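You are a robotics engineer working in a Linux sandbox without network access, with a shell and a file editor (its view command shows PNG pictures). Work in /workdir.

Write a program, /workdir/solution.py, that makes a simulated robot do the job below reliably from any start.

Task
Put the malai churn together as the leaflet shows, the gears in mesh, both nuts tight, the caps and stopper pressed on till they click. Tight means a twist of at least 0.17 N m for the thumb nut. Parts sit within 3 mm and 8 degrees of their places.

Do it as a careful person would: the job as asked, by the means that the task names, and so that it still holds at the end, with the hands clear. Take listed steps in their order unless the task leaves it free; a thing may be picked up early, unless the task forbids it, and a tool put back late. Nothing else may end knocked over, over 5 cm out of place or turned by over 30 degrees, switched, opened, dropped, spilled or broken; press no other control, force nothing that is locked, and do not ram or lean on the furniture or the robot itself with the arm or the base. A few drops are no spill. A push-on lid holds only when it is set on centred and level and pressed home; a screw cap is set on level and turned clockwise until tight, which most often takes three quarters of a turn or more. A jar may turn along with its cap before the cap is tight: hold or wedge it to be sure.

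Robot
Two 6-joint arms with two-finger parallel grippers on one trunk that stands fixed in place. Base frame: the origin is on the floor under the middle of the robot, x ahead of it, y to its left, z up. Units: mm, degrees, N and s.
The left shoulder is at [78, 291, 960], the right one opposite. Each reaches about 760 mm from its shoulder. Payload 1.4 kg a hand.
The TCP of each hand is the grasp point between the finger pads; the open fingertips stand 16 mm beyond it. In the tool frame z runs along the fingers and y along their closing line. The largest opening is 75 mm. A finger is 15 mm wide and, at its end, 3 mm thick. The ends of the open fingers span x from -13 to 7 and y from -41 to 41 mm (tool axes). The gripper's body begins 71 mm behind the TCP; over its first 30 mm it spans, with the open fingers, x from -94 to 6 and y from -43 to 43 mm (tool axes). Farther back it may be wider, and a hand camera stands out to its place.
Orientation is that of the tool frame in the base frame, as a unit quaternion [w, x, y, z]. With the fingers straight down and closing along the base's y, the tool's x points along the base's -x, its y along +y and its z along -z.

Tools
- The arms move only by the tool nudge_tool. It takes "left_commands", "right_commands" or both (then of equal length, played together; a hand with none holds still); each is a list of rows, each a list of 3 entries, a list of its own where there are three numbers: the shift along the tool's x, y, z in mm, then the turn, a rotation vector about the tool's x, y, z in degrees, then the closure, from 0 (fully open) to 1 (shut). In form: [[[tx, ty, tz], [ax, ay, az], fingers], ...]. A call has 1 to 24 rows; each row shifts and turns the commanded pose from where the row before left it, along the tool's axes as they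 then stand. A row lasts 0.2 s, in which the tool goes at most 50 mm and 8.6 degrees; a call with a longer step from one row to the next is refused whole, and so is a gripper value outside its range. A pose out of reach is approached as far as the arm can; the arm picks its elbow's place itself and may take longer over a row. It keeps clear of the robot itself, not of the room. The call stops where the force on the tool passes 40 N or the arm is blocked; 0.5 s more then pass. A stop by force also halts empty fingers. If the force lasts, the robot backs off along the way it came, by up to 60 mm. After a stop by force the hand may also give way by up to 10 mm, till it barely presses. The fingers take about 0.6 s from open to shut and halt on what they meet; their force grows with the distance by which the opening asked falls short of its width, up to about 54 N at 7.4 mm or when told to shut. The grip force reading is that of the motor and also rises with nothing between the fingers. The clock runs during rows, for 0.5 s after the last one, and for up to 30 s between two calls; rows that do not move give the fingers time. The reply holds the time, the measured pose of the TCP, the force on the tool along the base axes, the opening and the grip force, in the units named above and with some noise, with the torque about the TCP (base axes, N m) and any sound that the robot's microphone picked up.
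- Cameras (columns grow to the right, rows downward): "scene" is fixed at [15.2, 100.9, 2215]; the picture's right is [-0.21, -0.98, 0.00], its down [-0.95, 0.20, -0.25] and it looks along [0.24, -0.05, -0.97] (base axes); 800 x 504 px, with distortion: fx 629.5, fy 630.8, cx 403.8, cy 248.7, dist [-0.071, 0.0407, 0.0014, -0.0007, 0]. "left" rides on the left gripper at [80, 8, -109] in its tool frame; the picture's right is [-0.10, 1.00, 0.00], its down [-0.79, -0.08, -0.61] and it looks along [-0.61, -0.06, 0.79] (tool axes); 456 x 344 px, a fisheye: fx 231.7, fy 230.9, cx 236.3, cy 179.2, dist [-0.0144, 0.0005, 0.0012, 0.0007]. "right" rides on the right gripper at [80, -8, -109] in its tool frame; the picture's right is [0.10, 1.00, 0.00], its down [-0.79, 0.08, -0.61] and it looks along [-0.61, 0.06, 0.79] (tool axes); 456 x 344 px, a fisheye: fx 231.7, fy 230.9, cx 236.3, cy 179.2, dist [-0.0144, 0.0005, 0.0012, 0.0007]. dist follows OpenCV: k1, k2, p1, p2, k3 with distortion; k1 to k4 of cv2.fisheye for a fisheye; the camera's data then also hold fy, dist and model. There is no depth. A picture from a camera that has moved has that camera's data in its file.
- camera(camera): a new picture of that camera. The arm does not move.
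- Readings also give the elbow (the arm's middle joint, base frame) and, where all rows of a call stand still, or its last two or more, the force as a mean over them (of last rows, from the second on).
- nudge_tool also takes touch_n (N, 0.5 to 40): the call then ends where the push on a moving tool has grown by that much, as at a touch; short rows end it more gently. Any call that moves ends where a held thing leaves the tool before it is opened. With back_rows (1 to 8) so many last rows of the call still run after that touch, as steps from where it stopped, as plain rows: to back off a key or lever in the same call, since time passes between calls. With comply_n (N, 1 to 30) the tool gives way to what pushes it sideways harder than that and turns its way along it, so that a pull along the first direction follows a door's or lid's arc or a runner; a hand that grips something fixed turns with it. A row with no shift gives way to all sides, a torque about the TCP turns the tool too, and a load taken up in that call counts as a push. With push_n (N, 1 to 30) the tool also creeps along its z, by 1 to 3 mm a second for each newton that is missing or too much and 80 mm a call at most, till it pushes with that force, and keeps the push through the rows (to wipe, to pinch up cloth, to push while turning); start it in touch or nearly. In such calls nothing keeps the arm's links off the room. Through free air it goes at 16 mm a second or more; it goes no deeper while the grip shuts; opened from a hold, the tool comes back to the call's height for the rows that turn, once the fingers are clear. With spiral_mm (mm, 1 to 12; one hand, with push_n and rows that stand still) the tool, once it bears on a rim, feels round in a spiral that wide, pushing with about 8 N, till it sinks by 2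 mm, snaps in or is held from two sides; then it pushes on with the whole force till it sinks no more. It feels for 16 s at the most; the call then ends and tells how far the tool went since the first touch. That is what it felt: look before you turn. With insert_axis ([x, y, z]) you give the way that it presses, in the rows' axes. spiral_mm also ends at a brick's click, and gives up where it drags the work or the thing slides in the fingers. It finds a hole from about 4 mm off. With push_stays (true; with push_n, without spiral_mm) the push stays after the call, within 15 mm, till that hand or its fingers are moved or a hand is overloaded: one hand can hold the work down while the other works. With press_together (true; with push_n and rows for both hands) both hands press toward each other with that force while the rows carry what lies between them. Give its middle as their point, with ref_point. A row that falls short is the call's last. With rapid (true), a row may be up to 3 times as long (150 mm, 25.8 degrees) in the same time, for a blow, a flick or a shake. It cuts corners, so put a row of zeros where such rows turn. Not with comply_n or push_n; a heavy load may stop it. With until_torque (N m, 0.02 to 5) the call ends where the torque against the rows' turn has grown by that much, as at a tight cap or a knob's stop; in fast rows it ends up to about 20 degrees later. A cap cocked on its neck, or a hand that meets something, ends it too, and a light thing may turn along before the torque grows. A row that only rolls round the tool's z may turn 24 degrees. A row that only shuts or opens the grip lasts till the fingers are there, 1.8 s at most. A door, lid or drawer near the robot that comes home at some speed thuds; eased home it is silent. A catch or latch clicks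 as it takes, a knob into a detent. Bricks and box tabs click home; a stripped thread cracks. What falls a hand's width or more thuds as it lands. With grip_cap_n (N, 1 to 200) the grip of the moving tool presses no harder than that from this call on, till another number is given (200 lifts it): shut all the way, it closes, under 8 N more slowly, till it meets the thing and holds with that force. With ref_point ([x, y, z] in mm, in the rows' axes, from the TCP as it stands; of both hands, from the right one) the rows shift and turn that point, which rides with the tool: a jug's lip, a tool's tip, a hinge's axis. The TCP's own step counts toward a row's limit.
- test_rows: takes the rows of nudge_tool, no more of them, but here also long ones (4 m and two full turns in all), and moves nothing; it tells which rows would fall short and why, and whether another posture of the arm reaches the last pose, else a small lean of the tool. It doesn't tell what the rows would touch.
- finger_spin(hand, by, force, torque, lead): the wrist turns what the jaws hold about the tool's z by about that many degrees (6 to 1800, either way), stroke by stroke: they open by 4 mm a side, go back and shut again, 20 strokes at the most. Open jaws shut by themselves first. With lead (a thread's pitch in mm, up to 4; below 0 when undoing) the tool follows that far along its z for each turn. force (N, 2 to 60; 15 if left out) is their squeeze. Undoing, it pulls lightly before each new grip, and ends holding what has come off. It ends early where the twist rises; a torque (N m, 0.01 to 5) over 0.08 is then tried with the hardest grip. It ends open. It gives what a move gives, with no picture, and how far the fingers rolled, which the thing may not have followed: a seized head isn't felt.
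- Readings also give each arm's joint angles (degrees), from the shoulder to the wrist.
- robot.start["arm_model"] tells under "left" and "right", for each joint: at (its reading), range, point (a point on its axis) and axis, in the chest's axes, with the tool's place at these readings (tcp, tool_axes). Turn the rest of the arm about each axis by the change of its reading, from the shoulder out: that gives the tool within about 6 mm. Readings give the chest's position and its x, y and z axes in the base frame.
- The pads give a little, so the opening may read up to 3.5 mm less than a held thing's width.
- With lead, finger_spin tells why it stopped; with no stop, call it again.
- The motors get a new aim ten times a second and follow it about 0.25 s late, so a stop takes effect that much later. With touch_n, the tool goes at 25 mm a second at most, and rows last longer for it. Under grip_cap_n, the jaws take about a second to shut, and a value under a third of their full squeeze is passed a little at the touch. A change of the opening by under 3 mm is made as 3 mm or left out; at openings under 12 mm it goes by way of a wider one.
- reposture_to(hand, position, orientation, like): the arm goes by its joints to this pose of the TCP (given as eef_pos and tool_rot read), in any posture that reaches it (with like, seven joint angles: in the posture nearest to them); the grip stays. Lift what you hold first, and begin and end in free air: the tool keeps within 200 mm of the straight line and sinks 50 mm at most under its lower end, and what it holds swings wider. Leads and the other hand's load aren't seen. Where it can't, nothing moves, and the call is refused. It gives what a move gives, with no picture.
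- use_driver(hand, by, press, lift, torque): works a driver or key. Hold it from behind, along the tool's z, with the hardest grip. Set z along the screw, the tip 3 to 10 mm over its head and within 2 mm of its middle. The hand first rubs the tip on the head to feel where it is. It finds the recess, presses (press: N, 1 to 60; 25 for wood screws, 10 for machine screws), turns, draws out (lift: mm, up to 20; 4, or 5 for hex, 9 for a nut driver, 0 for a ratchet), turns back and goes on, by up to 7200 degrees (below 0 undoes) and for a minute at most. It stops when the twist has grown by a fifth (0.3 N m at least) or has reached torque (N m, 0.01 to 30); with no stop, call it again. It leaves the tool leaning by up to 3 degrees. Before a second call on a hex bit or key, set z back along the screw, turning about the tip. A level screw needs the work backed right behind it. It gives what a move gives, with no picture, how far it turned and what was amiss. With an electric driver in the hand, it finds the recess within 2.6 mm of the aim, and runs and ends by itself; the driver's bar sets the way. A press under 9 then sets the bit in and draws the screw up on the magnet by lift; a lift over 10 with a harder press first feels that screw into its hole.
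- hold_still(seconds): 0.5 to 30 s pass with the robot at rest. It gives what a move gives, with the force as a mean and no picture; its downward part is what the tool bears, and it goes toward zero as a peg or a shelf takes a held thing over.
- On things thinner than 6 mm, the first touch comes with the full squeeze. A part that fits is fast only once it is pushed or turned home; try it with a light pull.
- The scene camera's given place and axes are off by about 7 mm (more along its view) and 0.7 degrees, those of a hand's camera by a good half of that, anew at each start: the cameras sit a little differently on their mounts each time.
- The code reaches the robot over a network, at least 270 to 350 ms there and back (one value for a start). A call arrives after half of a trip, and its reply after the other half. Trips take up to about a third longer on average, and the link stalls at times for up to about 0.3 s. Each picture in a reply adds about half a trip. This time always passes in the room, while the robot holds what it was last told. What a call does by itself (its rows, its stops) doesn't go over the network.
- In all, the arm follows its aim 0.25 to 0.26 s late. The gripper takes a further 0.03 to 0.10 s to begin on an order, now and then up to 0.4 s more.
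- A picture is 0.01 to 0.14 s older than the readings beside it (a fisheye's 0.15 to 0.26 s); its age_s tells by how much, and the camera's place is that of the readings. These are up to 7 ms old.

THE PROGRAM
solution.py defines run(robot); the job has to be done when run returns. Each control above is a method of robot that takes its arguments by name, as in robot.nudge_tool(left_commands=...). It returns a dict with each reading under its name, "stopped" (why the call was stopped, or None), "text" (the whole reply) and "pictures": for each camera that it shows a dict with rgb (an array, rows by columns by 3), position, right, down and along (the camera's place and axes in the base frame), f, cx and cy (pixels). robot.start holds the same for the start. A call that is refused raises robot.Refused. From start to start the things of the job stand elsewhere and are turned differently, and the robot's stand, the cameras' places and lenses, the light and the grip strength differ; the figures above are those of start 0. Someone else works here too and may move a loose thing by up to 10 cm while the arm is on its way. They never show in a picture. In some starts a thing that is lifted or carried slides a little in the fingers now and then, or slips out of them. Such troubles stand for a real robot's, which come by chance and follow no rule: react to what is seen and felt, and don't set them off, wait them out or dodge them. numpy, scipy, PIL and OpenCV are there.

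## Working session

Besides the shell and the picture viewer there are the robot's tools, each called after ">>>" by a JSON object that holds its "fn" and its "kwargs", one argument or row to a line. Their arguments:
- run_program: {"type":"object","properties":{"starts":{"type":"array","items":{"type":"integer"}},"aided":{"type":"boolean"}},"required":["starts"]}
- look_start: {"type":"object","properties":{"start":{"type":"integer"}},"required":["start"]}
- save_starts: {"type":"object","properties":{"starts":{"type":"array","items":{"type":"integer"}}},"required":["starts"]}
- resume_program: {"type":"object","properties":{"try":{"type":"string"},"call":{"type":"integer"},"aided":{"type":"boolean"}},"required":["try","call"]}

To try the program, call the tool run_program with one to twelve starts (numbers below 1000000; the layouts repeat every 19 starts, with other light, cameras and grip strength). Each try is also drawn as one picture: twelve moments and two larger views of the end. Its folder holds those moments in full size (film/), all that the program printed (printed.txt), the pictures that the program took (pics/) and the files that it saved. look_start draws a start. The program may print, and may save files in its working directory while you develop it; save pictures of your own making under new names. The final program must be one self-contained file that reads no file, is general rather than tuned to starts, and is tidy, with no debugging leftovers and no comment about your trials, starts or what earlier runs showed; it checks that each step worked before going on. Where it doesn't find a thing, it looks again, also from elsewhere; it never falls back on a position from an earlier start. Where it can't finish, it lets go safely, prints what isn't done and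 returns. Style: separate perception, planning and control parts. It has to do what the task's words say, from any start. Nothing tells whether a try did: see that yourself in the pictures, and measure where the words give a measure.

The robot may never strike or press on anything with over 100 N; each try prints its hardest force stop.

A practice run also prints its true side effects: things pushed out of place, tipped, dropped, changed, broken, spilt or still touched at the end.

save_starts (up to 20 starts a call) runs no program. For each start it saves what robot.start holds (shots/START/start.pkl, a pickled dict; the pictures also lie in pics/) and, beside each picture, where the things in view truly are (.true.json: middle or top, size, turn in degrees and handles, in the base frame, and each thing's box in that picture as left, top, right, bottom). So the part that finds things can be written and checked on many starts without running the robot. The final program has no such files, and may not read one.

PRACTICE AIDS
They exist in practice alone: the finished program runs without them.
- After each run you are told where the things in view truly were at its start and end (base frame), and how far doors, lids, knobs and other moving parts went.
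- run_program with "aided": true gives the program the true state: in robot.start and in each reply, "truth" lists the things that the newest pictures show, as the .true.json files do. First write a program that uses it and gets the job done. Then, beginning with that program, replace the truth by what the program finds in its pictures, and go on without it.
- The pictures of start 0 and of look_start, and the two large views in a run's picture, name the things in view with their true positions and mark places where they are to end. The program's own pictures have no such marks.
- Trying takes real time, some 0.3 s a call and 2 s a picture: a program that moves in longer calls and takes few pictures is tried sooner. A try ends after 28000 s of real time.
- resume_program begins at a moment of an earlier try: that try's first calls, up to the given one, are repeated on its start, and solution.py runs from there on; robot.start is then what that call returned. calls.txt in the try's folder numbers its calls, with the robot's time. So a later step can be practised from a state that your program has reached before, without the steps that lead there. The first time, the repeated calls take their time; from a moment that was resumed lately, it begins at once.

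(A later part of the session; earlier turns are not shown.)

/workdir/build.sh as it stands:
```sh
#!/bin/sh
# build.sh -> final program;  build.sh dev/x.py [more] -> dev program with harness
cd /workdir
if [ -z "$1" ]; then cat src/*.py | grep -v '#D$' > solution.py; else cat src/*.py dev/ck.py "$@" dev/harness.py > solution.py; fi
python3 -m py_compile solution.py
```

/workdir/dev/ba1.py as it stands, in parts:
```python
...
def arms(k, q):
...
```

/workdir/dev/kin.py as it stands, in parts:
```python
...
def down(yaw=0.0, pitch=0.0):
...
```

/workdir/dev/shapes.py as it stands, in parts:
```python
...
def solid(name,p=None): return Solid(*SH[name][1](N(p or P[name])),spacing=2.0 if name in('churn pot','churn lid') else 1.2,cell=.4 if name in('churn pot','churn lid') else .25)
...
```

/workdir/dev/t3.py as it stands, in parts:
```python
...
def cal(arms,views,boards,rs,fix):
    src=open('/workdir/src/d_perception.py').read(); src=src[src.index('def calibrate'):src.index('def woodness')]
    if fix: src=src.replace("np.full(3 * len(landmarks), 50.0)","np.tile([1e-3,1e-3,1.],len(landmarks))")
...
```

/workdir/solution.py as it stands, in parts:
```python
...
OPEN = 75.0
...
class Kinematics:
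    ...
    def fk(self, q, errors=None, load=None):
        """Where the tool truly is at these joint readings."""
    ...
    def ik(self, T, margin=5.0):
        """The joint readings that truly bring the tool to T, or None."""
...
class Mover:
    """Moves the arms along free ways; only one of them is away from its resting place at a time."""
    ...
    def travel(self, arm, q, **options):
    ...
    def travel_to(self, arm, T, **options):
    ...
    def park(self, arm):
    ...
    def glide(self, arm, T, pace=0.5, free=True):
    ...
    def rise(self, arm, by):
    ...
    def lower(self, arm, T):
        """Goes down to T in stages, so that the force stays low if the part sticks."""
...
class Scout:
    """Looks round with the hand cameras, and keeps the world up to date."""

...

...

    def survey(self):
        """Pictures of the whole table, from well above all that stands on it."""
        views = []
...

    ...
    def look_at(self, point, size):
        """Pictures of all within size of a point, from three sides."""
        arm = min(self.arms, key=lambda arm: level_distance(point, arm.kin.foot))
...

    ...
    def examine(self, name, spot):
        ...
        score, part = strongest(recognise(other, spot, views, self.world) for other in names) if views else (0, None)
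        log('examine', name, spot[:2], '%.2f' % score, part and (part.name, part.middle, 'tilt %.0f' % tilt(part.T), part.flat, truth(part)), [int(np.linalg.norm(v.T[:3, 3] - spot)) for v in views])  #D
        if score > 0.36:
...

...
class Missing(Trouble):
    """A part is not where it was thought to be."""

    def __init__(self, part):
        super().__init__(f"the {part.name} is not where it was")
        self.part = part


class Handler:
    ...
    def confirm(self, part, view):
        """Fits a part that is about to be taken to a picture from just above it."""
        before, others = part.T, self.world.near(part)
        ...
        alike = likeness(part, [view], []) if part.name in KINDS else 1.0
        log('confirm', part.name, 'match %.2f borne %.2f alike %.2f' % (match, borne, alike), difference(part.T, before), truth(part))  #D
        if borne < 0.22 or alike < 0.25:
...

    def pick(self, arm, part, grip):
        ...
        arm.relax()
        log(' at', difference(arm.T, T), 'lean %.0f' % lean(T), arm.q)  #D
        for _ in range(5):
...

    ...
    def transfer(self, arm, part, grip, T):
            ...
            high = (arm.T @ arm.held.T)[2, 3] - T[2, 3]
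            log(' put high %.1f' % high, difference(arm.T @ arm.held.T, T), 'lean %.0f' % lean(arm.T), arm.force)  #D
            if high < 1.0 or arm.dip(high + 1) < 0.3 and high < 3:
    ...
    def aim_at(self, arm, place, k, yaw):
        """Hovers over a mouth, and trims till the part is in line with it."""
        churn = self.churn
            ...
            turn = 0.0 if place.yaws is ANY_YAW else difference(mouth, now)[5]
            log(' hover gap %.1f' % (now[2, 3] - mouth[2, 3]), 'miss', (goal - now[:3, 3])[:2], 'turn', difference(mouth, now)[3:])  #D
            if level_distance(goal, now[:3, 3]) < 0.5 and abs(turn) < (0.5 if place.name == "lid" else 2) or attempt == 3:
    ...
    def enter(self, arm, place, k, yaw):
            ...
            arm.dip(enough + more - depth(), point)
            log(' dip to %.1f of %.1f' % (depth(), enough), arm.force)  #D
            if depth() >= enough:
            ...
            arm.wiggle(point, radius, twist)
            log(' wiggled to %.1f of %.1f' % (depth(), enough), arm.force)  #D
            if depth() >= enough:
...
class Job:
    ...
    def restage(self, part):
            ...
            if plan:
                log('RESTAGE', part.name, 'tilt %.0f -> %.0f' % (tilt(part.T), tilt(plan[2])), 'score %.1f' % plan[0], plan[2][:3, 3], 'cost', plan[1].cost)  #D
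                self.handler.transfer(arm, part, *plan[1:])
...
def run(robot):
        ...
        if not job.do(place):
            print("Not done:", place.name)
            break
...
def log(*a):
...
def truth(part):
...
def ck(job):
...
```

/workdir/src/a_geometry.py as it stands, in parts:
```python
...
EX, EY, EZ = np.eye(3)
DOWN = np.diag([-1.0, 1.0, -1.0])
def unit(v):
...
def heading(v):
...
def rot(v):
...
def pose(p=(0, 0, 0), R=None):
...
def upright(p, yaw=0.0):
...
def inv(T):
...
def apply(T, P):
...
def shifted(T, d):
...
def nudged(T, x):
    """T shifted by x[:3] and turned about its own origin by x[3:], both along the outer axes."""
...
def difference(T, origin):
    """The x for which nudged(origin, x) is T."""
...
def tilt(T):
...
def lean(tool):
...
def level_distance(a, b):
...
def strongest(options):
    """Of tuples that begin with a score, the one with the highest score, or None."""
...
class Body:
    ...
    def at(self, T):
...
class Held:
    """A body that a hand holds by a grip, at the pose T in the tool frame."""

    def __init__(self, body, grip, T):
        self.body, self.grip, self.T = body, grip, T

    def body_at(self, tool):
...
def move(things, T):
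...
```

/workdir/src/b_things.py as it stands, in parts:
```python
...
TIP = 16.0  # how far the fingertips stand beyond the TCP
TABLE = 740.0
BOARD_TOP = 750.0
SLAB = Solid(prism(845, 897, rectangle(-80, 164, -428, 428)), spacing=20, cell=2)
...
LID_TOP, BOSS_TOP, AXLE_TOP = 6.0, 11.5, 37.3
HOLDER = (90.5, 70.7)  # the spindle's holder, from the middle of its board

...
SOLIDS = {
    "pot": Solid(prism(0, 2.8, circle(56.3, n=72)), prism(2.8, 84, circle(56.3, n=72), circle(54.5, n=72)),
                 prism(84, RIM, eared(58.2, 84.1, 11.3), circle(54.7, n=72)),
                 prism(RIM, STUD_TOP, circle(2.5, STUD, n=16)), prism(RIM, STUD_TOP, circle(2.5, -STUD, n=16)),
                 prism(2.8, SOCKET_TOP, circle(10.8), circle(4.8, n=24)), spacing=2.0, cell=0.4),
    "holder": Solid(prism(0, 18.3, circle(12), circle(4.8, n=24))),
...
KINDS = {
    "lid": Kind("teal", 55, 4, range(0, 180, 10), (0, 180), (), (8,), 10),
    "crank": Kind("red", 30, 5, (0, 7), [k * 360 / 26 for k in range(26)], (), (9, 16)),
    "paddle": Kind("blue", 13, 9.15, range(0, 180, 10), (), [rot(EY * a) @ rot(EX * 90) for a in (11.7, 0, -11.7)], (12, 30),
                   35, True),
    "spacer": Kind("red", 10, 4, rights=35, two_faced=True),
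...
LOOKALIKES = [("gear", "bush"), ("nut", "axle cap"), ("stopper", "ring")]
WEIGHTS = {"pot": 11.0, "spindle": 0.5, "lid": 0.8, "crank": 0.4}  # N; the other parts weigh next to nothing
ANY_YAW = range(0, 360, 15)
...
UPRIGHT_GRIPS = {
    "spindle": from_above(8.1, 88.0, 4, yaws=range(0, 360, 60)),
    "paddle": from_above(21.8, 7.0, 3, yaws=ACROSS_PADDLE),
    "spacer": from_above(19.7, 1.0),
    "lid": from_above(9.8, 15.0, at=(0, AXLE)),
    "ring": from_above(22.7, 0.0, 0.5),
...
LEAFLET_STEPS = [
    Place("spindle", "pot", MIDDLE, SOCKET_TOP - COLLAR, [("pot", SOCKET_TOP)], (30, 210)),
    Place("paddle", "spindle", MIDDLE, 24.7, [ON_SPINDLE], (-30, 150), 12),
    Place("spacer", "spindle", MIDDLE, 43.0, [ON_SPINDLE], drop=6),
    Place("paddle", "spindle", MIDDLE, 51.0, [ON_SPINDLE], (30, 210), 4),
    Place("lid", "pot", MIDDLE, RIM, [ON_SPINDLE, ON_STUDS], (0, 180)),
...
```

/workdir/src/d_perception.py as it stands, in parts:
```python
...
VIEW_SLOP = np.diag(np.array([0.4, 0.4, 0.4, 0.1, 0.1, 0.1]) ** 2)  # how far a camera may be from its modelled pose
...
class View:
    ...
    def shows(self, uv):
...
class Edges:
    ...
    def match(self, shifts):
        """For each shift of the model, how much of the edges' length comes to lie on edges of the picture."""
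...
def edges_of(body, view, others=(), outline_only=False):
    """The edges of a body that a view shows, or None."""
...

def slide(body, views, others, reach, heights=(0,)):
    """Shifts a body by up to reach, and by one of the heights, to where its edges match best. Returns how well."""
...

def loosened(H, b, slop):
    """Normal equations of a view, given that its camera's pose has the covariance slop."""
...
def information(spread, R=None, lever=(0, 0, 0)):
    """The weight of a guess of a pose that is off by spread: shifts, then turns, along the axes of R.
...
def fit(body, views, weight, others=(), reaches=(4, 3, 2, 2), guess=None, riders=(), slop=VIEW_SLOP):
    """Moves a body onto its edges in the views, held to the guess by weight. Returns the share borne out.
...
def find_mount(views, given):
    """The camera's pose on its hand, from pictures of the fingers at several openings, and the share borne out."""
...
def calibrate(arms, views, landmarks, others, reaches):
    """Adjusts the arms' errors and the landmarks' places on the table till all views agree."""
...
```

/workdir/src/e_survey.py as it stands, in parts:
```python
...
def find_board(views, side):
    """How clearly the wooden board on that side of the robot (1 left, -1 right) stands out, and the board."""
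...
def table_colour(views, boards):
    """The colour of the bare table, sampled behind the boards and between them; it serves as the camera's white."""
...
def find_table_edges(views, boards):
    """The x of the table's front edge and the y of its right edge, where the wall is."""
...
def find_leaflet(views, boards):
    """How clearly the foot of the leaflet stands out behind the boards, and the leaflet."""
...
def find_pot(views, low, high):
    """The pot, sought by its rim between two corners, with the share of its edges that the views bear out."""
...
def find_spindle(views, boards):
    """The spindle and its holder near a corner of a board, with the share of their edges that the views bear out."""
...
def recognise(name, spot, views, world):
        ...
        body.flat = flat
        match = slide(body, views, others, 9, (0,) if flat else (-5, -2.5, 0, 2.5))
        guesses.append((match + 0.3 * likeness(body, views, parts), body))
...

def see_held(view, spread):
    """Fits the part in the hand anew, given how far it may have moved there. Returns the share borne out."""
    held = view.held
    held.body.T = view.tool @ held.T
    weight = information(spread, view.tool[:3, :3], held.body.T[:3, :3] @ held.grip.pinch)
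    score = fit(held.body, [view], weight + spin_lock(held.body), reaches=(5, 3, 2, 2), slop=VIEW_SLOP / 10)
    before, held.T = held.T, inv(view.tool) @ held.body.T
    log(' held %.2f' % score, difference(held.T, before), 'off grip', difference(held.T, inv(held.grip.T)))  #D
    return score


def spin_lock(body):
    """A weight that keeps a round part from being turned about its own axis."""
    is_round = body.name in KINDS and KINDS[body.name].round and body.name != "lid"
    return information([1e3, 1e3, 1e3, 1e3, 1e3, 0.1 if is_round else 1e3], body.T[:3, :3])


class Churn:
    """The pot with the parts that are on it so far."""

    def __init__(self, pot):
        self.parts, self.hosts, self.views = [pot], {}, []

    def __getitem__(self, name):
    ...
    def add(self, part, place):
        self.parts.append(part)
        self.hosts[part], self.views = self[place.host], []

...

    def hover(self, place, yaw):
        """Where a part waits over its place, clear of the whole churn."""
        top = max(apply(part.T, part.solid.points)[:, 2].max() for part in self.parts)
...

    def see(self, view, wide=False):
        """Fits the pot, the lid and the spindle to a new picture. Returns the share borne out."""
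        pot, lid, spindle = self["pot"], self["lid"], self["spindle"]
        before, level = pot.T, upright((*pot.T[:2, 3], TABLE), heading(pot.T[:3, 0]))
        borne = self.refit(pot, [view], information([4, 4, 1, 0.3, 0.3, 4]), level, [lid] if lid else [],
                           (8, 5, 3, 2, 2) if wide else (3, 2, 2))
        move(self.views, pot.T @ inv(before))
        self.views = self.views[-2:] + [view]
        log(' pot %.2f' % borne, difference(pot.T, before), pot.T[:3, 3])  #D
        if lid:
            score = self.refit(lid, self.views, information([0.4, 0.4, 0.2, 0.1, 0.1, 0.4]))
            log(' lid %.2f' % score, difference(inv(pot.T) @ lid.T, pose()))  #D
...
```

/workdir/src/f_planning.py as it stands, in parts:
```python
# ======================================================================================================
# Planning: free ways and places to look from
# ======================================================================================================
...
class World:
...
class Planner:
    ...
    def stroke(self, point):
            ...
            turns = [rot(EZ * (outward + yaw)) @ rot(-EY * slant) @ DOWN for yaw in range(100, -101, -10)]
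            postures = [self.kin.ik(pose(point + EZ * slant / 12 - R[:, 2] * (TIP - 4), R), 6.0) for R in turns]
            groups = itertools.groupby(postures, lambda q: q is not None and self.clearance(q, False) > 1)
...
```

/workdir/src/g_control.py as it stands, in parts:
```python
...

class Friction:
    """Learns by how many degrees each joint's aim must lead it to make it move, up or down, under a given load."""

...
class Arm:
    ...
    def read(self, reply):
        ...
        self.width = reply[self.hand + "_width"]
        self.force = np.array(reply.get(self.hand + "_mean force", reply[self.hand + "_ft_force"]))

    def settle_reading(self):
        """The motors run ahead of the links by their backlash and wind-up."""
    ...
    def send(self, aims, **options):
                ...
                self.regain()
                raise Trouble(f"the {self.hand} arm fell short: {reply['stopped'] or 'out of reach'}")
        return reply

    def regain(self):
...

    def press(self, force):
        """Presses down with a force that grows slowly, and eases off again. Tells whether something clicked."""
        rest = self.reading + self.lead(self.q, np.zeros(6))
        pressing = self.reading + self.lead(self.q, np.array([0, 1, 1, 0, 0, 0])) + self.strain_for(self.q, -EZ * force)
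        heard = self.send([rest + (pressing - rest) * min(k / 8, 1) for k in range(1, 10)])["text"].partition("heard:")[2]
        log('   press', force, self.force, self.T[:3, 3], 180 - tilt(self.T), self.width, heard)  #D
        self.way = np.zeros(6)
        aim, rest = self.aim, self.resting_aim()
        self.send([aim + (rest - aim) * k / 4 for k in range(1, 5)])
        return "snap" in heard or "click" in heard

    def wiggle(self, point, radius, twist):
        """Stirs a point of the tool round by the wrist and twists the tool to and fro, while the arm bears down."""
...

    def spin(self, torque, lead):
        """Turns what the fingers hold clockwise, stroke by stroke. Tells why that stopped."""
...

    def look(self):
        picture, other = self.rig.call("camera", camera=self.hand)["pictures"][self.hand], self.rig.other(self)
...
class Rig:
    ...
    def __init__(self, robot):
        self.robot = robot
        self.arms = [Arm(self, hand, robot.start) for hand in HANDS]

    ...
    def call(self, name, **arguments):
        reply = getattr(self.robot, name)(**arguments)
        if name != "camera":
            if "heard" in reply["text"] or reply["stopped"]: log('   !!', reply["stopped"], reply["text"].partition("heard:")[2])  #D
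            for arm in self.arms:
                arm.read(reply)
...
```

```bash
cd /workdir; python3 - <<'E'
p='src/g_control.py'; s=open(p).read()
s=s.replace('''class Friction:
''','''class Halted(Trouble):
    """A move ended early."""


class Friction:
''')
s=s.replace('''reply[self.hand + "_ft_force"]))
''','''reply[self.hand + "_ft_force"]))
        self.twist = reply[self.hand + "_wrist_torque"][2]
''')
s=s.replace('''                raise Trouble(f"the {self.hand} arm fell short: {reply['stopped'] or 'out of reach'}")
        return reply
''','''                raise Halted(f"the {self.hand} arm fell short: {reply['stopped'] or 'out of reach'}")
''')
old=s[s.index("    def press(self, force):"):s.index("    def wiggle(")]
s=s.replace(old,'''    def press(self, force):
        """Presses down with a force that grows slowly, and eases off again."""
        rest = self.reading + self.lead(self.q, np.zeros(6))
        pressing = self.reading + self.lead(self.q, np.array([0, 1, 1, 0, 0, 0])) + self.strain_for(self.q, -EZ * force)
        self.send([rest + (pressing - rest) * min(k / 8, 1) for k in range(1, 10)])
        log('   press', force, self.force, self.T[:3, 3], '%.1f' % lean(self.T), self.width)  #D
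        self.way = np.zeros(6)
        aim, rest = self.aim, self.resting_aim()
        self.send([aim + (rest - aim) * k / 4 for k in range(1, 5)])

''')
old=s[s.index("    def spin(self"):s.index("    def look(self)")]
s=s.replace(old,'''    def wring(self, point, twist):
        """Turns the tool clockwise about a point of it, harder and harder, till that twist is felt or it has turned far.

        Returns the twist felt, and how far it turned."""
        start, felt = self.T @ pose(point), [0.0]
        for strain in np.repeat([0.1, 0.15, 0.2, 0.25, 0.3, 0.35, 0.4], 2):
            turned = -difference(self.T, start)[5]
            q = self.kin.ik(nudged(start, np.array([0, 0, 0, 0, 0, -turned - 1])) @ pose(-point), 0.0)
            if q is None or turned > 30 or np.mean(felt[-2:]) >= twist:
                break
            way = np.clip(5 * (q - self.q), -1, 1) * [1, 0.5, 0.5, 0, 0, 0] + [0, 0, 0, 0, 0, 1]
            aim = np.append(q[:5], self.reading[5] + strain / self.STIFFNESS[5]) + self.lead(q, way)
            self.send([(aim + self.aim) / 2, aim, aim, aim])
            felt.append(self.twist)
            log('   wring %.2f turned %.1f felt %.2f' % (strain, turned, self.twist), self.width, apply(self.T, point) - start[:3, 3])  #D
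        return np.convolve(felt, [0.5, 0.5]).max(), -difference(self.T, start)[5]

    def open_to(self, width):
        self.closure = float(np.clip(1 - width / OPEN, 0, 1))
        self.send([self.aim])

    def shut(self, force=200):
        self.closure = 1.0
        self.send([self.aim], grip_cap_n=force)

    def grips(self, width):
        """Whether the fingers are shut on something that wide."""
        return self.closure == 1.0 and width - min(4.5, 0.5 * width) < self.width < width + 2.5

''')
s=s.replace('''        self.robot = robot
        self.arms''','''        self.robot, self.clicks = robot, 0
        self.arms''')
s=s.replace('''        if name != "camera":
''','''        self.clicks += any(sound in str(reply.get("heard")) for sound in ("snap", "click"))
        if name != "camera":
''')
s=s.replace('''            if "heard" in reply["text"] or reply["stopped"]: log('   !!', reply["stopped"], reply["text"].partition("heard:")[2])  #D
''','''            if "heard" in reply["text"] or reply["stopped"]: log('   !!', reply["stopped"], reply.get("heard"))  #D
''')
h=open('src/h_job.py').read()
mover=h[:h.index("# ======================================================================================================\n# The job: finding things")]
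s=s.rstrip('\n')+'\n\n\n'+mover
open(p,'w').write(s)

p='src/d_perception.py'; s=open(p).read()
old=s[s.index("def slide("):s.index("def loosened(")]
s=s.replace(old,'''def lattice(reach, heights=(0,)):
    """Level shifts by up to reach, at each of the heights."""
    steps = np.linspace(-reach, reach, 2 * min(round(reach), 9) + 1)
    return np.array(list(itertools.product(steps, steps, heights)))


def slide(body, views, others, shifts):
    """Moves a body by that one of the shifts with which its edges match best. Returns how well they do."""
    seen = [edges for edges in (edges_of(body, view, others) for view in views) if edges]
    scores = sum((edges.match(shifts) for edges in seen), np.zeros(len(shifts))) / sum((e.shares.sum() for e in seen), 10.0)
    body.T = shifted(body.T, shifts[np.argmax(scores)])
    return scores.max()


''')
open(p,'w').write(s)

p='src/e_survey.py'; s=open(p).read()
s=s.replace("slide(body, views, others, 9, (0,) if flat else (-5, -2.5, 0, 2.5))","slide(body, views, others, lattice(9, (0,) if flat else (-5, -2.5, 0, 2.5)))")
old=s[s.index("def see_held("):s.index("def spin_lock(")]
s=s.replace(old,'''def see_held(view, spread):
    """Fits the part in the hand anew, given how far it is likely to have moved there; it may also have slid."""
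    held, tool = view.held, view.tool
    part, pinch = held.body, apply(tool @ held.T, held.grip.pinch)

    def fitted(body, spread, reaches):
        weight = information(spread, tool[:3, :3], body.T[:3, :3] @ held.grip.pinch) + spin_lock(body)
        return fit(body, [view], weight, reaches=reaches, slop=VIEW_SLOP / 10)

    part.T = tool @ held.T
    shifts = np.array([[x, 0, z] for x in np.arange(-5, 5.1) for z in np.arange(-3, 12.1)]) @ tool[:3, :3].T
    swung = [part.at(pose(pinch, rot(tool[:3, 1] * angle)) @ pose(-pinch) @ part.T) for angle in range(-24, 25, 4)]
    _, slid = strongest((slide(body, [view], [], shifts), body) for body in swung)
    borne, rival = fitted(part, spread, (5, 3, 2, 2)), fitted(slid, [2, 0.3, 2, 0.6, 4, 3], (3, 2, 2))
    before = held.T  #D
    if rival > max(0.3, borne + 0.1):
        log(' SLID', difference(slid.T, part.T))  #D
        part.T = slid.T
    held.T = inv(tool) @ part.T
    log(' held %.2f %.2f' % (borne, rival), difference(held.T, before), 'off grip', difference(held.T, inv(held.grip.T)), truth(part))  #D


''')
s=s.replace('''    def hover(self, place, yaw):
''','''    def relocate(self, pot):
        """Moves the whole churn to where the pot has been found anew."""
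        old = self["pot"].T
        T = min((pot.T, pot.turned(180).T), key=lambda T: abs(difference(T, old)[5]))
        move(self.parts, T @ inv(old))
        self.views = []

    def hover(self, place, yaw):
''')
s=s.replace('''        before, level = pot.T, upright(''','''        before, level = pot.T, upright(''')
s=s.replace('''    def see(self, view, wide=False):
''','''    def height_error(self, part, view, up_to):
        """How far a part is seen to be above where it is thought to be, and the share of its edges borne out there."""
        twin, others = part.at(part.T), [body for body in self.parts if body is not part]
        slide(twin, [view], others, np.outer(np.arange(-3, up_to), EZ))
        borne = fit(twin, [view], information([0.5, 0.5, 3, 0.5, 0.5, 4]) + spin_lock(part), others, (3, 2, 2))
        return twin.T[2, 3] - part.T[2, 3], borne

    def see(self, view, wide=False):
''')
open(p,'w').write(s)

p='src/a_geometry.py'; s=open(p).read()
s=s.replace('''    """A body that a hand holds by a grip, at the pose T in the tool frame."""

    def __init__(self, body, grip, T):
        self.body, self.grip, self.T = body, grip, T
''','''    """A body that a hand has taken from its origin and holds by a grip, at the pose T in the tool frame."""

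    def __init__(self, body, grip, T):
        self.body, self.origin, self.grip, self.T = body, body.T, grip, T
''')
open(p,'w').write(s)
E
cat > src/h_job.py <<'E'
# ======================================================================================================
# The job: finding things
# ======================================================================================================

class Scout:
    """Looks round with the hand cameras, and keeps the world up to date."""

    STATIONS = [(300, 310, 965, 0, -8), (370, 330, 960, 40, 5), (300, 320, 965, 90, -5), (400, 300, 960, -25, 15),
                (330, 170, 965, -20, -6), (400, 130, 965, -85, 5), (270, 90, 975, -50, 10), (290, 250, 965, -100, -12)]

    def __init__(self, mover):
        self.mover, self.world, self.arms, self.album = mover, mover.world, mover.rig.arms, []

    def survey(self):
        """Pictures of the whole table, from well above all that stands on it."""
        views = []
        for arm in self.arms:
            self.mover.park(arm)
        for arm in self.arms:
            for station in self.STATIONS:
                arm.follow([arm.station(*station)])
                views.append(arm.look())
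            arm.follow([arm.home])
        return views

    def get_bearings(self):
        """Finds the cameras' mounts, the arms' errors and all that is on the table. Returns the pot."""
        world = self.world
        for arm in self.arms:
            arm.follow([arm.home])
        for arm in self.arms:
            arm.follow([arm.station(330, 300, 960, 0, 10)])
            views = []
            for width in (20, 48, OPEN):
                arm.open_to(width)
                views.append(arm.look())
            arm.mount, borne = find_mount(views, arm.mount)
            log('mount', borne)  #D
            arm.follow([arm.home])
        self.album = views = self.survey()
        own = {arm: [view for view in views if view.arm is arm] for arm in self.arms}
        world.boards = [find_board(own[arm], side)[1] for arm, side in zip(self.arms, (1, -1))]
        borne = calibrate(self.arms, views, world.boards, world.boards, (25, 18, 12, 8, 5, 3, 3, 2, 2))
        for arm in self.arms:
            arm.white = table_colour(own[arm], world.boards)
        world.front, world.wall = find_table_edges(views, world.boards)
        world.fixtures.append(find_leaflet(views, world.boards)[1])
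        score, pot = find_pot(views, (180, -300), (700, 300))
        score2, spindle, holder = find_spindle(views, world.boards)
        log('bearings %.2f %.2f %.2f' % (borne, score, score2), truth(pot), truth(spindle), world.front, world.wall)  #D
        world.parts += [pot, spindle, holder]
        for name in KINDS:
            self.search(name, views)
        return pot

    def look_at(self, point, size):
        """Pictures of all within size of a point, from three sides."""
        arm = min(self.arms, key=lambda arm: level_distance(point, arm.kin.foot))
        outward, views = heading(point - arm.kin.foot), []
        for swerve in (55, 0, -55) if arm.q[5] < 0 else (-55, 0, 55):
            q = Planner(self.world, arm).viewpoint(point, size, outward + swerve)
            if q is not None:
                self.mover.travel(arm, q)
                views.append(arm.look())
        if len(self.album) < 60 and views:
            self.album = self.album + views
            calibrate(self.arms, self.album, self.world.boards, self.world.boards, (3, 2))
        return views

    def wanting(self, name):
        """How many of the named parts are still to be found."""
        return sum(place.name == name for place in LEAFLET_STEPS) - len(self.world.named(name))

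    def examine(self, name, spot):
        """Looks closely at a spot where the named part may be, and notes what is there."""
        views = self.look_at(spot, SOLIDS[name].radius + 5)
        names = next((pair for pair in LOOKALIKES if name in pair), [name])
        score, part = strongest(recognise(other, spot, views, self.world) for other in names) if views else (0, None)
        log('examine', name, spot[:2], '%.2f' % score, part and (part.name, 'tilt %.0f' % tilt(part.T), bool(part.flat), truth(part)), [int(np.linalg.norm(v.T[:3, 3] - spot)) for v in views])  #D
        if score > 0.36 and all(np.linalg.norm(part.middle - other.middle) > 14 for other in self.world.parts):
            self.world.parts.append(part)

    def search(self, name, views, tries=3, by_colour=True):
        """Examines what may be the named part in the views, till there are as many as the leaflet shows."""
        tried, tries = [], tries + self.wanting(name)
        while self.wanting(name) > 0 and len(tried) < tries:
            spots = sightings(views, self.world, name if by_colour else None)
            spot = next((spot for spot in spots if all(level_distance(spot, old) > 20 for old in tried)), None)
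            if spot is None:
                break
            tried.append(spot)
            self.examine(name, centred(spot, nearest(views, spot, 4), name) if by_colour else spot)

    def find_again(self, part, nearby=False):
        """Seeks a part that is not known to be where it was: on that very spot if it is nearby, and round about."""
        self.world.parts.remove(part)
        spot = np.array([*part.middle[:2], BOARD_TOP + 5])
        wanting = self.wanting(part.name)
        if nearby:
            self.examine(part.name, spot)
        if self.wanting(part.name) == wanting:
            self.search(part.name, self.look_at(spot, 110), 1)

    def find_anywhere(self, name):
        """Seeks a part on the whole table: from high up, then by outline alone, then from nearer."""
        views = self.survey()
        self.search(name, views)
        self.search(name, views, by_colour=False)
        for board, x, y in itertools.product(self.world.boards, (-110, 110), (-100, 100)):
            if self.wanting(name) > 0:
                self.search(name, self.look_at(apply(board.T, [x, y, 15]), 110), 1)

    def find_churn(self, churn):
        middle = churn["pot"].middle[:2]
        score, pot = find_pot(self.survey(), middle - 200, middle + 200)
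        log('FOUND CHURN %.2f' % score, truth(pot))  #D
        if score > 0.25:
            churn.relocate(pot)


# ======================================================================================================
# The job: handling things
# ======================================================================================================

class Missing(Trouble):
    """A part is not where it was thought to be."""

    def __init__(self, part):
        super().__init__(f"the {part.name} is not where it was")
        self.part = part


class Handler:
    """Takes parts and puts them down, watching all the while."""

    def __init__(self, mover):
        self.mover, self.world = mover, mover.world

    def confirm(self, part, view):
        """Fits a part that is about to be taken to a picture from just above it."""
        before, others = part.T, self.world.near(part)
        spread = [3, 3, 0.3, 0.3, 0.3, 5] if part.flat else [3, 3, 0.5, 1.5, 1.5, 2]
        stayed, moved = part.at(before), part.at(before)
        slide(moved, [view], others, lattice(7))
        borne, twin = strongest((fit(twin, [view], information(spread) + spin_lock(part), others), twin)
                                for twin in (stayed, moved))
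        alike = likeness(twin, [view], []) if part.name in KINDS else 1.0
        log('confirm', part.name, 'borne %.2f alike %.2f' % (borne, alike), difference(twin.T, before), truth(twin))  #D
        if borne < 0.22 or alike < 0.25:
            raise Missing(part)
        part.T = twin.T

    def watch(self, arm, spread):
        """Checks the part in the hand and how it sits there. Returns the picture."""
        if not arm.grips(arm.held.grip.width):
            raise Trouble(f"the {arm.held.body.name} has slipped")
        view = arm.look()
        see_held(view, spread)
        return view

    def pick(self, arm, part, grip):
        mover, T = self.mover, part.T @ grip.T
        mover.travel_to(arm, shifted(T, -30 * T[:3, 2]))
        arm.open_to(grip.width + 12)
        self.confirm(part, arm.look())
        T, point = part.T @ grip.T, apply(inv(grip.T), grip.pinch)
        mover.glide(arm, shifted(T, EZ * 1.5))
        arm.relax()
        log(' at', difference(arm.T, T), 'lean %.0f' % lean(T), arm.hand, arm.q.round())  #D
        high = lambda: apply(arm.T, point)[2] - apply(T, point)[2]
        for attempt in range(4):
            arm.trim(point, apply(T, point) - arm.drift(point) * max(high(), 0), within=1.2)
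            if high() <= grip.slack or arm.dip(high() + 0.3 * attempt, point) < 0.1 and attempt:
                break
        guess = inv(arm.T) @ part.T
        arm.shut()
        log(' closed', difference(arm.T, T), arm.width, grip.width)  #D
        if not arm.grips(grip.width):
            arm.open_to(grip.width + 12)
            self.withdraw(arm)
            raise Missing(part)
        arm.held = Held(part, grip, shifted(guess, -EY * apply(guess, grip.pinch)[1]))
        arm.burden = WEIGHTS.get(part.name, 0.0)
        mover.rise(arm, 35)
        self.watch(arm, [2, 0.3, 0.7, 0.6, 2, 3])

    def let_go(self, arm, gap=8.0):
        held, arm.burden = arm.held, 0.0
        arm.relax()
        held.body.T, arm.held = arm.T @ held.T, None
        arm.open_to(held.grip.width + gap)

    def withdraw(self, arm):
        """Draws the open hand back; where one finger is under the part, it does so level at first."""
        back = -arm.T[:3, 2]
        if abs(arm.T[2, 1]) > 0.45:
            self.mover.glide(arm, shifted(arm.T, 24 * unit(back * [1, 1, 0]) + EZ), 0.2, False)
        self.mover.glide(arm, shifted(arm.T, 35 * back), 0.3, False)

    def put_down(self, arm, T):
        """Puts the part in the hand down at the pose T."""
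        mover, held = self.mover, arm.held
        mover.travel_to(arm, shifted(T, EZ * 30) @ inv(held.T), cruise=TABLE + 25 if held.body.name == "pot" else CRUISE)
        self.watch(arm, [1, 0.2, 1, 0.3, 1.5, 1])
        mover.glide(arm, shifted(T, EZ * 8) @ inv(held.T), free=False)
        arm.burden = 0.0
        mover.glide(arm, shifted(T, -EZ) @ inv(held.T), 0.3, False)
        for _ in range(3):
            high = (arm.T @ held.T)[2, 3] - T[2, 3]
            log(' put high %.1f' % high, difference(arm.T @ held.T, T), 'lean %.0f' % lean(arm.T), arm.force)  #D
            if high < 1.0 or arm.dip(high + 1) < 0.3 and high < 3:
                break
        arm.look()  #D
        self.let_go(arm, 12 if held.body.name == "pot" else 8)
        self.withdraw(arm)

    def unload(self, arm):
        """Empties the hand after a mishap. Tells whether the part was still in it."""
        held, arm.burden = arm.held, 0.0
        arm.shut()
        if arm.grips(held.grip.width):
            self.mover.rise(arm, 30)
            self.put_down(arm, held.origin)
            return True
        held.body.T, arm.held = arm.T @ held.T, None
        arm.open_to(held.grip.width + 8)
        self.mover.rise(arm, 40)
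        return False


class Fitter:
    """Fits parts to the churn."""

    def __init__(self, handler, scout, churn):
        self.handler, self.scout, self.churn = handler, scout, churn
        self.mover, self.world, self.rig = handler.mover, handler.world, handler.mover.rig

    def approach(self, arm, place, yaw):
        """Brings the part over its place, and makes sure that the churn is still there."""
        for _ in range(3):
            self.mover.travel_to(arm, self.churn.hover(place, yaw) @ inv(arm.held.T))
            if self.churn.see(self.handler.watch(arm, [1, 0.2, 1, 0.3, 1.5, 1]), True) > 0.25:
                return
            self.scout.find_churn(self.churn)
        raise Trouble("the churn is not to be seen")

    def aim_at(self, arm, place, k, yaw):
        """Hovers over a mouth, and trims till the part is in line with it."""
        churn = self.churn
        self.mover.glide(arm, churn.mouth(place, k, yaw, 6) @ inv(arm.held.T), free=False)
        arm.relax()
        for attempt in range(5):
            churn.see(self.handler.watch(arm, [0.5, 0.2, 0.3, 0.3, 0.5, 1]))
            point, mouth, now = arm.held.T[:3, 3], churn.mouth(place, k, yaw), arm.T @ arm.held.T
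            goal = mouth[:3, 3] - arm.drift(point) * (now[2, 3] - mouth[2, 3])
            turn = 0.0 if place.yaws is ANY_YAW else difference(mouth, now)[5]
            log(' hover gap %.1f' % (now[2, 3] - mouth[2, 3]), 'miss', (goal - now[:3, 3])[:2], 'turn', difference(mouth, now)[3:])  #D
            if level_distance(goal, now[:3, 3]) < 0.5 and abs(turn) < (0.5 if place.name == "lid" else 2) or attempt == 4:
                break
            arm.trim(point, goal, turn)

    def enter(self, arm, place, k, yaw):
        """Gets the part started into or onto a mouth. Tells whether that worked."""
        self.aim_at(arm, place, k, yaw)
        point, mouth = arm.held.T[:3, 3], self.churn.mouth(place, k, yaw)
        depth = lambda: mouth[2, 3] - apply(arm.T, point)[2]
        enough = min(5.0, mouth[2, 3] - self.churn.seat(place, yaw, place.drop)[2, 3] - 2.5)
        for more in (2, 4, 7, 10):
            arm.dip(enough + more - depth(), point)
            log(' dip to %.1f of %.1f' % (depth(), enough), arm.force)  #D
            if depth() >= enough:
                return True
        arm.look()  #D
        for radius, twist in ((1.0, 6), (2.0, 14)):
            arm.wiggle(point, radius, twist)
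            log(' wiggled to %.1f of %.1f' % (depth(), enough), arm.force)  #D
            if depth() >= enough:
                return True
        return place.home == "click" and k == len(place.mouths) - 1 and depth() > 1.5

    def press_home(self, arm, high, clicks):
        """Presses harder and harder till a click is heard or, if none is due, till the part is down."""
        for force in (8, 14, 20, 26):
            if self.rig.clicks > clicks if clicks is not None else force > 14 and high() < 1.5:
                break
            arm.press(force)
            log(' PRESSED %.1f' % high(), arm.force)  #D

    def insert(self, arm, place, yaw):
        """Takes the part from over its place down to its seat. Tells whether it got there."""
        seat, clicks = lambda above=0.0: self.churn.seat(place, yaw, place.drop + above), self.rig.clicks
        high = lambda: (arm.T @ arm.held.T)[2, 3] - seat()[2, 3]
        if not all(self.enter(arm, place, k, yaw) for k in range(len(place.mouths))):
            return False
        for attempt in range(3):
            if high() > 2.5:
                self.mover.lower(arm, seat(-2) @ inv(arm.held.T))
            log(' DOWN', difference(arm.T @ arm.held.T, seat()), arm.force)  #D
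            if high() < 3.5 or place.home in ("push", "click") or attempt == 2:
                break
            arm.look()  #D
            arm.wiggle(arm.held.T[:3, 3], 1.0, 14)
        if place.home in ("push", "click"):
            self.press_home(arm, high, clicks if place.home == "click" else None)
        return high() < (3.5 if place.home != "click" else 6)

    def mount(self, arm, part, grip, place, yaw):
        churn, clicks = self.churn, self.rig.clicks
        self.handler.pick(arm, part, grip)
        self.approach(arm, place, yaw)
        for attempt in range(3):
            seated = self.insert(arm, place, yaw)
            if seated:
                break
            arm.look()  #D
            self.mover.rise(arm, churn.hover(place, yaw)[2, 3] - (arm.T @ arm.held.T)[2, 3])
            self.approach(arm, place, yaw)
        if not seated:
            raise Trouble(f"the {part.name} does not go into its place")
        arm.look()  #D
        self.handler.let_go(arm)
        part.T = churn.seat(place, yaw, place.drop if place.home == "screw" else 0.0)
        churn.add(part, place)
        self.mover.rise(arm, churn.hover(place, yaw)[2, 3] - part.T[2, 3] - 5)
        view = arm.look()
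        churn.see(view, True)
        high, borne = churn.height_error(part, view, churn.mouth(place, 0, yaw, 5)[2, 3] - part.T[2, 3])
        log('PLACED', part.name, 'high %.1f borne %.2f' % (high, borne), truth(part))  #D
        if part.name == "crank":
            churn.refit(part, [view], information([0.3, 0.3, 0.3, 0.3, 0.3, 4]), reaches=(4, 3, 2, 2))
        if place.home == "click" and self.rig.clicks == clicks:
            self.push_by_fingertips(arm, part)

    def push_by_fingertips(self, arm, part):
        """Presses on a part's top with the shut fingers till it clicks."""
        clicks, tips = self.rig.clicks, EZ * TIP
        top = apply(part.T, EZ * (part.solid.high[2] - 1))
        arm.shut()
        self.mover.glide(arm, pose(top + 10 * EZ - arm.T[:3, :3] @ tips, arm.T[:3, :3]))
        arm.relax()
        arm.trim(tips, top - arm.drift(tips) * (apply(arm.T, tips) - top)[2], within=0.8)
        arm.dip((apply(arm.T, tips) - top)[2], tips)
        for force in (16, 24, 30):
            if self.rig.clicks == clicks:
                arm.press(force)
        self.mover.rise(arm, 30)
        log('PUSHED', self.rig.clicks > clicks, truth(part))  #D

    def take_nut(self, arm, nut, skip, force):
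        """Winds the open hand back round a nut on its stud, and grips it. Returns the postures that turn it from there."""
        self.churn.see(arm.look())
        point = apply(nut.T, NUT_PINCH)
        stroke = Planner(self.world, arm, NUT_OPENING, [nut]).stroke(point)
        if len(stroke) < 5:
            raise Trouble("there is no room to turn the nut")
        now = int(np.argmin([abs(q[5] - arm.q[5]) for q in stroke]))
        first = min(skip, len(stroke) - 5)
        arm.follow(stroke[first:now + 1][::-1] or stroke[now:first + 1], free=False)
        arm.relax()
        arm.trim(PAD, point, within=0.8)
        arm.shut(force)
        log(' shut', apply(arm.T, PAD) - point, arm.width, truth(nut))  #D
        if not arm.grips(UPRIGHT_GRIPS["nut"][0].width):
            arm.open_to(NUT_OPENING)
            raise Trouble("the nut is not where it was on its stud")
        return stroke[first + 1:]

    def run_down(self, arm, stroke, piece, idle):
        """Turns a nut lightly, piece by piece, and notes the twist in idle. Returns how far, and whether it met its seat."""
        start, before = apply(arm.T, PAD), arm.q[5]
        for k in range(0, len(stroke), piece):
            try:
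                arm.follow(stroke[k:k + piece], free=False)
            except Halted:
                return arm.q[5] - before, True
            drift = level_distance(apply(arm.T, PAD), start)
            log('  turned j6 %.0f drift %.1f twist %.2f' % (arm.q[5], drift, arm.twist), arm.width)  #D
            if drift > 3.5 or len(idle) > 3 and arm.twist > np.median(idle) + 0.08:
                return arm.q[5] - before, True
            idle.append(arm.twist)
        return arm.q[5] - before, False

    def screw(self, nut, place):
        """Runs a nut down its stud, stroke by stroke, and tightens it."""
        churn, mover = self.churn, self.mover
        strokes = [(arm, Planner(self.world, arm, NUT_OPENING, [nut]).stroke(apply(nut.T, NUT_PINCH))) for arm in self.rig.arms[::-1]]
        arm, stroke = max(strokes, key=lambda option: min(len(option[1]), 14))
        if not stroke:
            raise Trouble("neither arm can turn the nut")
        nearest_posture = min(stroke, key=lambda q: abs(q[5] - arm.q[5]))
        mover.travel_to(arm, shifted(arm.kin.fk(nearest_posture), 30 * EZ))
        arm.open_to(NUT_OPENING)
        if churn.see(arm.look(), True) < 0.25:
            raise Missing(churn["pot"])
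        height, idle, seated = (nut.T[2, 3] - churn.seat(place, 0)[2, 3]), [], False
        while height > -4:
            if seated:
                self.take_nut(arm, nut, 6, 200)
                rest = np.median(idle or [0.12])
                twist, turned = arm.wring(PAD, rest + 1.5 * TIGHT)
                tight, seated = twist >= rest + 1.25 * TIGHT, twist >= rest + 0.5 * TIGHT
                log('WRUNG %.2f over %.2f, turned %.0f, height %.1f' % (twist, rest, turned, height))  #D
            else:
                stroke = self.take_nut(arm, nut, 0, 15)
                (turned, seated), tight = self.run_down(arm, stroke, 11 if height > 1.8 else 4, idle), False
            arm.relax()
            arm.open_to(NUT_OPENING)
            height -= max(turned, 60) / 360 * PITCH
            nut.T = churn.seat(place, 0, 0.0 if tight else max(height, 0.0))
            if tight:
                break
        mover.rise(arm, 35)
        view = arm.look()
        churn.see(view, True)
        high, borne = churn.height_error(nut, view, 12)
        log('SCREWED', tight, 'high %.1f borne %.2f' % (high, borne), truth(nut))  #D
        if not tight:
            raise Trouble("the nut does not come tight")


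# ======================================================================================================
# The job: the leaflet's steps
# ======================================================================================================

class Job:
    def __init__(self, robot):
        self.rig, self.world = Rig(robot), World()
        self.mover = Mover(self.rig, self.world)
        self.scout, self.handler = Scout(self.mover), Handler(self.mover)
        self.churn = Churn(self.scout.get_bearings())
        self.fitter = Fitter(self.handler, self.scout, self.churn)
        self.doubtful, self.tries = None, 0

    def arms_for(self, part):
        return sorted(self.rig.arms, key=lambda arm: level_distance(part.middle, arm.kin.foot))

    def bring_pot(self):
        """Moves the empty pot within easy reach of both arms, if it is not. Tells whether it was there already."""
        pot = self.churn["pot"]
        plan = plan_pot(self.world, self.rig.arms, pot)
        log('POT', pot.T[:3, 3], plan and (plan[1].hand, plan[3][:3, 3]))  #D
        if plan:
            _, arm, grip, T = plan
            self.handler.pick(arm, pot, grip)
            self.handler.put_down(arm, T)
            self.churn.views = []
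            if self.churn.see(arm.look(), True) < 0.25:
                raise Missing(pot)

    def restage(self, parts, place):
        """Puts one of the parts down anew, so that it can be taken to its place."""
        takers = [arm for arm in self.arms_for(parts[0]) if any(placings(self.world, arm, parts[0], self.churn, place))]
        for graze, part in itertools.product((0.0, 1.5, 3.0), parts if takers else ()):
            for arm in self.arms_for(part):
                plans = plan_restage(self.world, arm, part, takers[0], graze)
                if plans:
                    _, grip, T = plans[0]
                    log('RESTAGE', part.name, 'tilt %.0f -> %.0f' % (tilt(part.T), tilt(T)), 'score %.1f' % plans[0][0], T[:3, 3], 'cost %.1f graze %.1f' % (grip.cost, graze))  #D
                    self.handler.pick(arm, part, grip)
                    self.handler.put_down(arm, T)
                    self.scout.find_again(part, True)
                    return
        self.doubtful = parts[0]
        raise Trouble(f"there is no way to take the {place.name} to its place")

    def advance(self, place):
        """Does the next thing toward filling a place."""
        parts = [part for part in self.world.named(place.name) if part not in self.churn.parts]
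        if not parts:
            self.scout.find_anywhere(place.name)
            return
        parts.sort(key=lambda part: tilt(part.T))
        for part in parts:
            for arm in self.arms_for(part):
                plan = plan_mount(self.world, arm, part, self.churn, place)
                if plan:
                    log('MOUNT', arm.hand, 'score %.1f lean %.0f' % (plan[0], lean(plan[1].T)))  #D
                    self.fitter.mount(arm, part, plan[1], place, plan[2])
                    return
        self.restage(parts, place)

    def recover(self):
        """Empties the hands after a mishap, and finds again what is in doubt."""
        nearby = False
        for arm in self.rig.arms:
            if arm.held:
                self.doubtful = arm.held.body
                nearby = self.handler.unload(arm)
        part, self.doubtful = self.doubtful, None
        if part is self.churn["pot"]:
            self.scout.find_churn(self.churn)
        elif part in self.world.parts:
            self.scout.find_again(part, nearby)

    def do(self, place):
        """Fills a place. Tells whether that worked."""
        log('=====', place.name, ck(self))  #D
        for _ in range(9):
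            try:
                self.recover()
                if len(self.churn.parts) == 1:
                    self.bring_pot()
                if place not in self.churn.filled:
                    self.advance(place)
                if place in self.churn.filled:
                    if place.home == "screw":
                        self.fitter.screw(self.churn.filled[place], place)
                    return True
            except Trouble as trouble:
                if isinstance(trouble, Missing):
                    self.doubtful = trouble.part
                log('TROUBLE', trouble, ck(self))  #D
        return False


def run(robot):
    job = Job(robot)
    for place in LEAFLET_STEPS:
        if not job.do(place):
            print("Not done:", place.name)
            break
    for arm in job.rig.arms:
        job.mover.park(arm)
E
python3 - <<'E'
p='/workdir/src/e_survey.py'; s=open(p).read()
s=s.replace("self.parts, self.hosts, self.views = [pot], {}, []","self.parts, self.hosts, self.filled, self.views = [pot], {}, {}, []")
s=s.replace("self.hosts[part], self.views = self[place.host], []","self.hosts[part], self.filled[place], self.views = self[place.host], part, []")
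s=s.replace('''        borne = self.refit(pot, [view], information([4, 4, 1, 0.3, 0.3, 4]), level, [lid] if lid else [],
                           (8, 5, 3, 2, 2) if wide else (3, 2, 2))
''','''        borne = self.refit(pot, [view], information([4, 4, 1, 0.3, 0.3, 4]), level, [lid] if lid else [],
                           (8, 5, 3, 2, 2) if wide else (3, 2, 2))
        if borne < 0.25:
            log(' POT UNSEEN %.2f' % borne)  #D
            move(self.parts, before @ inv(pot.T))
            return borne
''')
open(p,'w').write(s)
p='/workdir/src/b_things.py'; s=open(p).read()
s=s.replace('''HOLDER = (90.5, 70.7)''','''PITCH, TIGHT = 1.0, 0.17  # of the nuts: mm a turn, and N m
NUT_PINCH, NUT_OPENING = 10.0 * EZ, 47.0
HOLDER = (90.5, 70.7)''')
s=s.replace('''TABLE = 740.0
''','''PAD = (TIP - 4) * EZ  # the point between the fingers that pinches small parts
TABLE = 740.0
''',1)
open(p,'w').write(s)
p='/workdir/src/f_planning.py'; s=open(p).read()
s=s.replace("pose(point + EZ * slant / 12 - R[:, 2] * (TIP - 4), R)","pose(point + EZ * slant / 12 - R @ PAD, R)")
open(p,'w').write(s)
E
./build.sh dev/none.py; python3 -m pyflakes solution.py 2>/dev/null | head
```

```text
(no output)
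```

```bash
cd /workdir; python3 - <<'E'
p='/workdir/src/h_job.py'; s=open(p).read()
s=s.replace("shifted(arm.kin.fk(nearest_posture), 30 * EZ)","shifted(arm.kin.fk(nearest_posture), 24 * EZ)")
s=s.replace("self.doubtful, self.tries = None, 0","self.doubtful, self.pot_moves = None, 0")
s=s.replace('''        """Moves the empty pot within easy reach of both arms, if it is not. Tells whether it was there already."""''','''        """Moves the empty pot within easy reach of both arms, if it is not."""''')
s=s.replace('''            _, arm, grip, T = plan
            self.handler.pick(arm, pot, grip)''','''            _, arm, grip, T = plan
            self.pot_moves += 1
            self.handler.pick(arm, pot, grip)''')
s=s.replace("if len(self.churn.parts) == 1:","if not self.churn.filled and self.pot_moves < 3:")
open(p,'w').write(s)
E
./build.sh dev/none.py; cat > dev/sum.py <<'E'
import sys,glob,re
for pat in sys.argv[1:]:
  for d in sorted(glob.glob('/workdir/runs/'+pat+'*')):
    L=open(d+'/log.txt').read().split('\n'); print('#####',d.split('/')[-1],L[-2][:14])
    step=''
    for l in L:
        t=l.partition('] ')[2]
        if t.startswith('====='): step=t[6:].split(' ck')[0]; continue
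        show=any(k in t for k in ('TROUBLE','RESTAGE','SLID','UNSEEN','FOUND','PUSHED','Error','wiggled','SCREWED','REFUSED')) or '!!' in t and 'snap' not in t
        m=re.match(r'PLACED .* high (\S+) borne (\S+)',t)
        if m and (abs(float(m[1]))>3 or float(m[2])<0.25): show=True
        m=re.match(r'examine .*\] (\d\.\d\d) ',t)
        if m:
            e=re.search(r'err \[(.*?)\]',t)
            if float(m[1])<0.42 or not e or max(abs(float(x)) for x in e[1].split())>4: show=True
        if show: print(l.split(' ')[0][1:],step+':',re.sub(r'\s+',' ',t).replace('.0,',',').replace('.0]',']')[:150])
E
```

```text
(no output)
```

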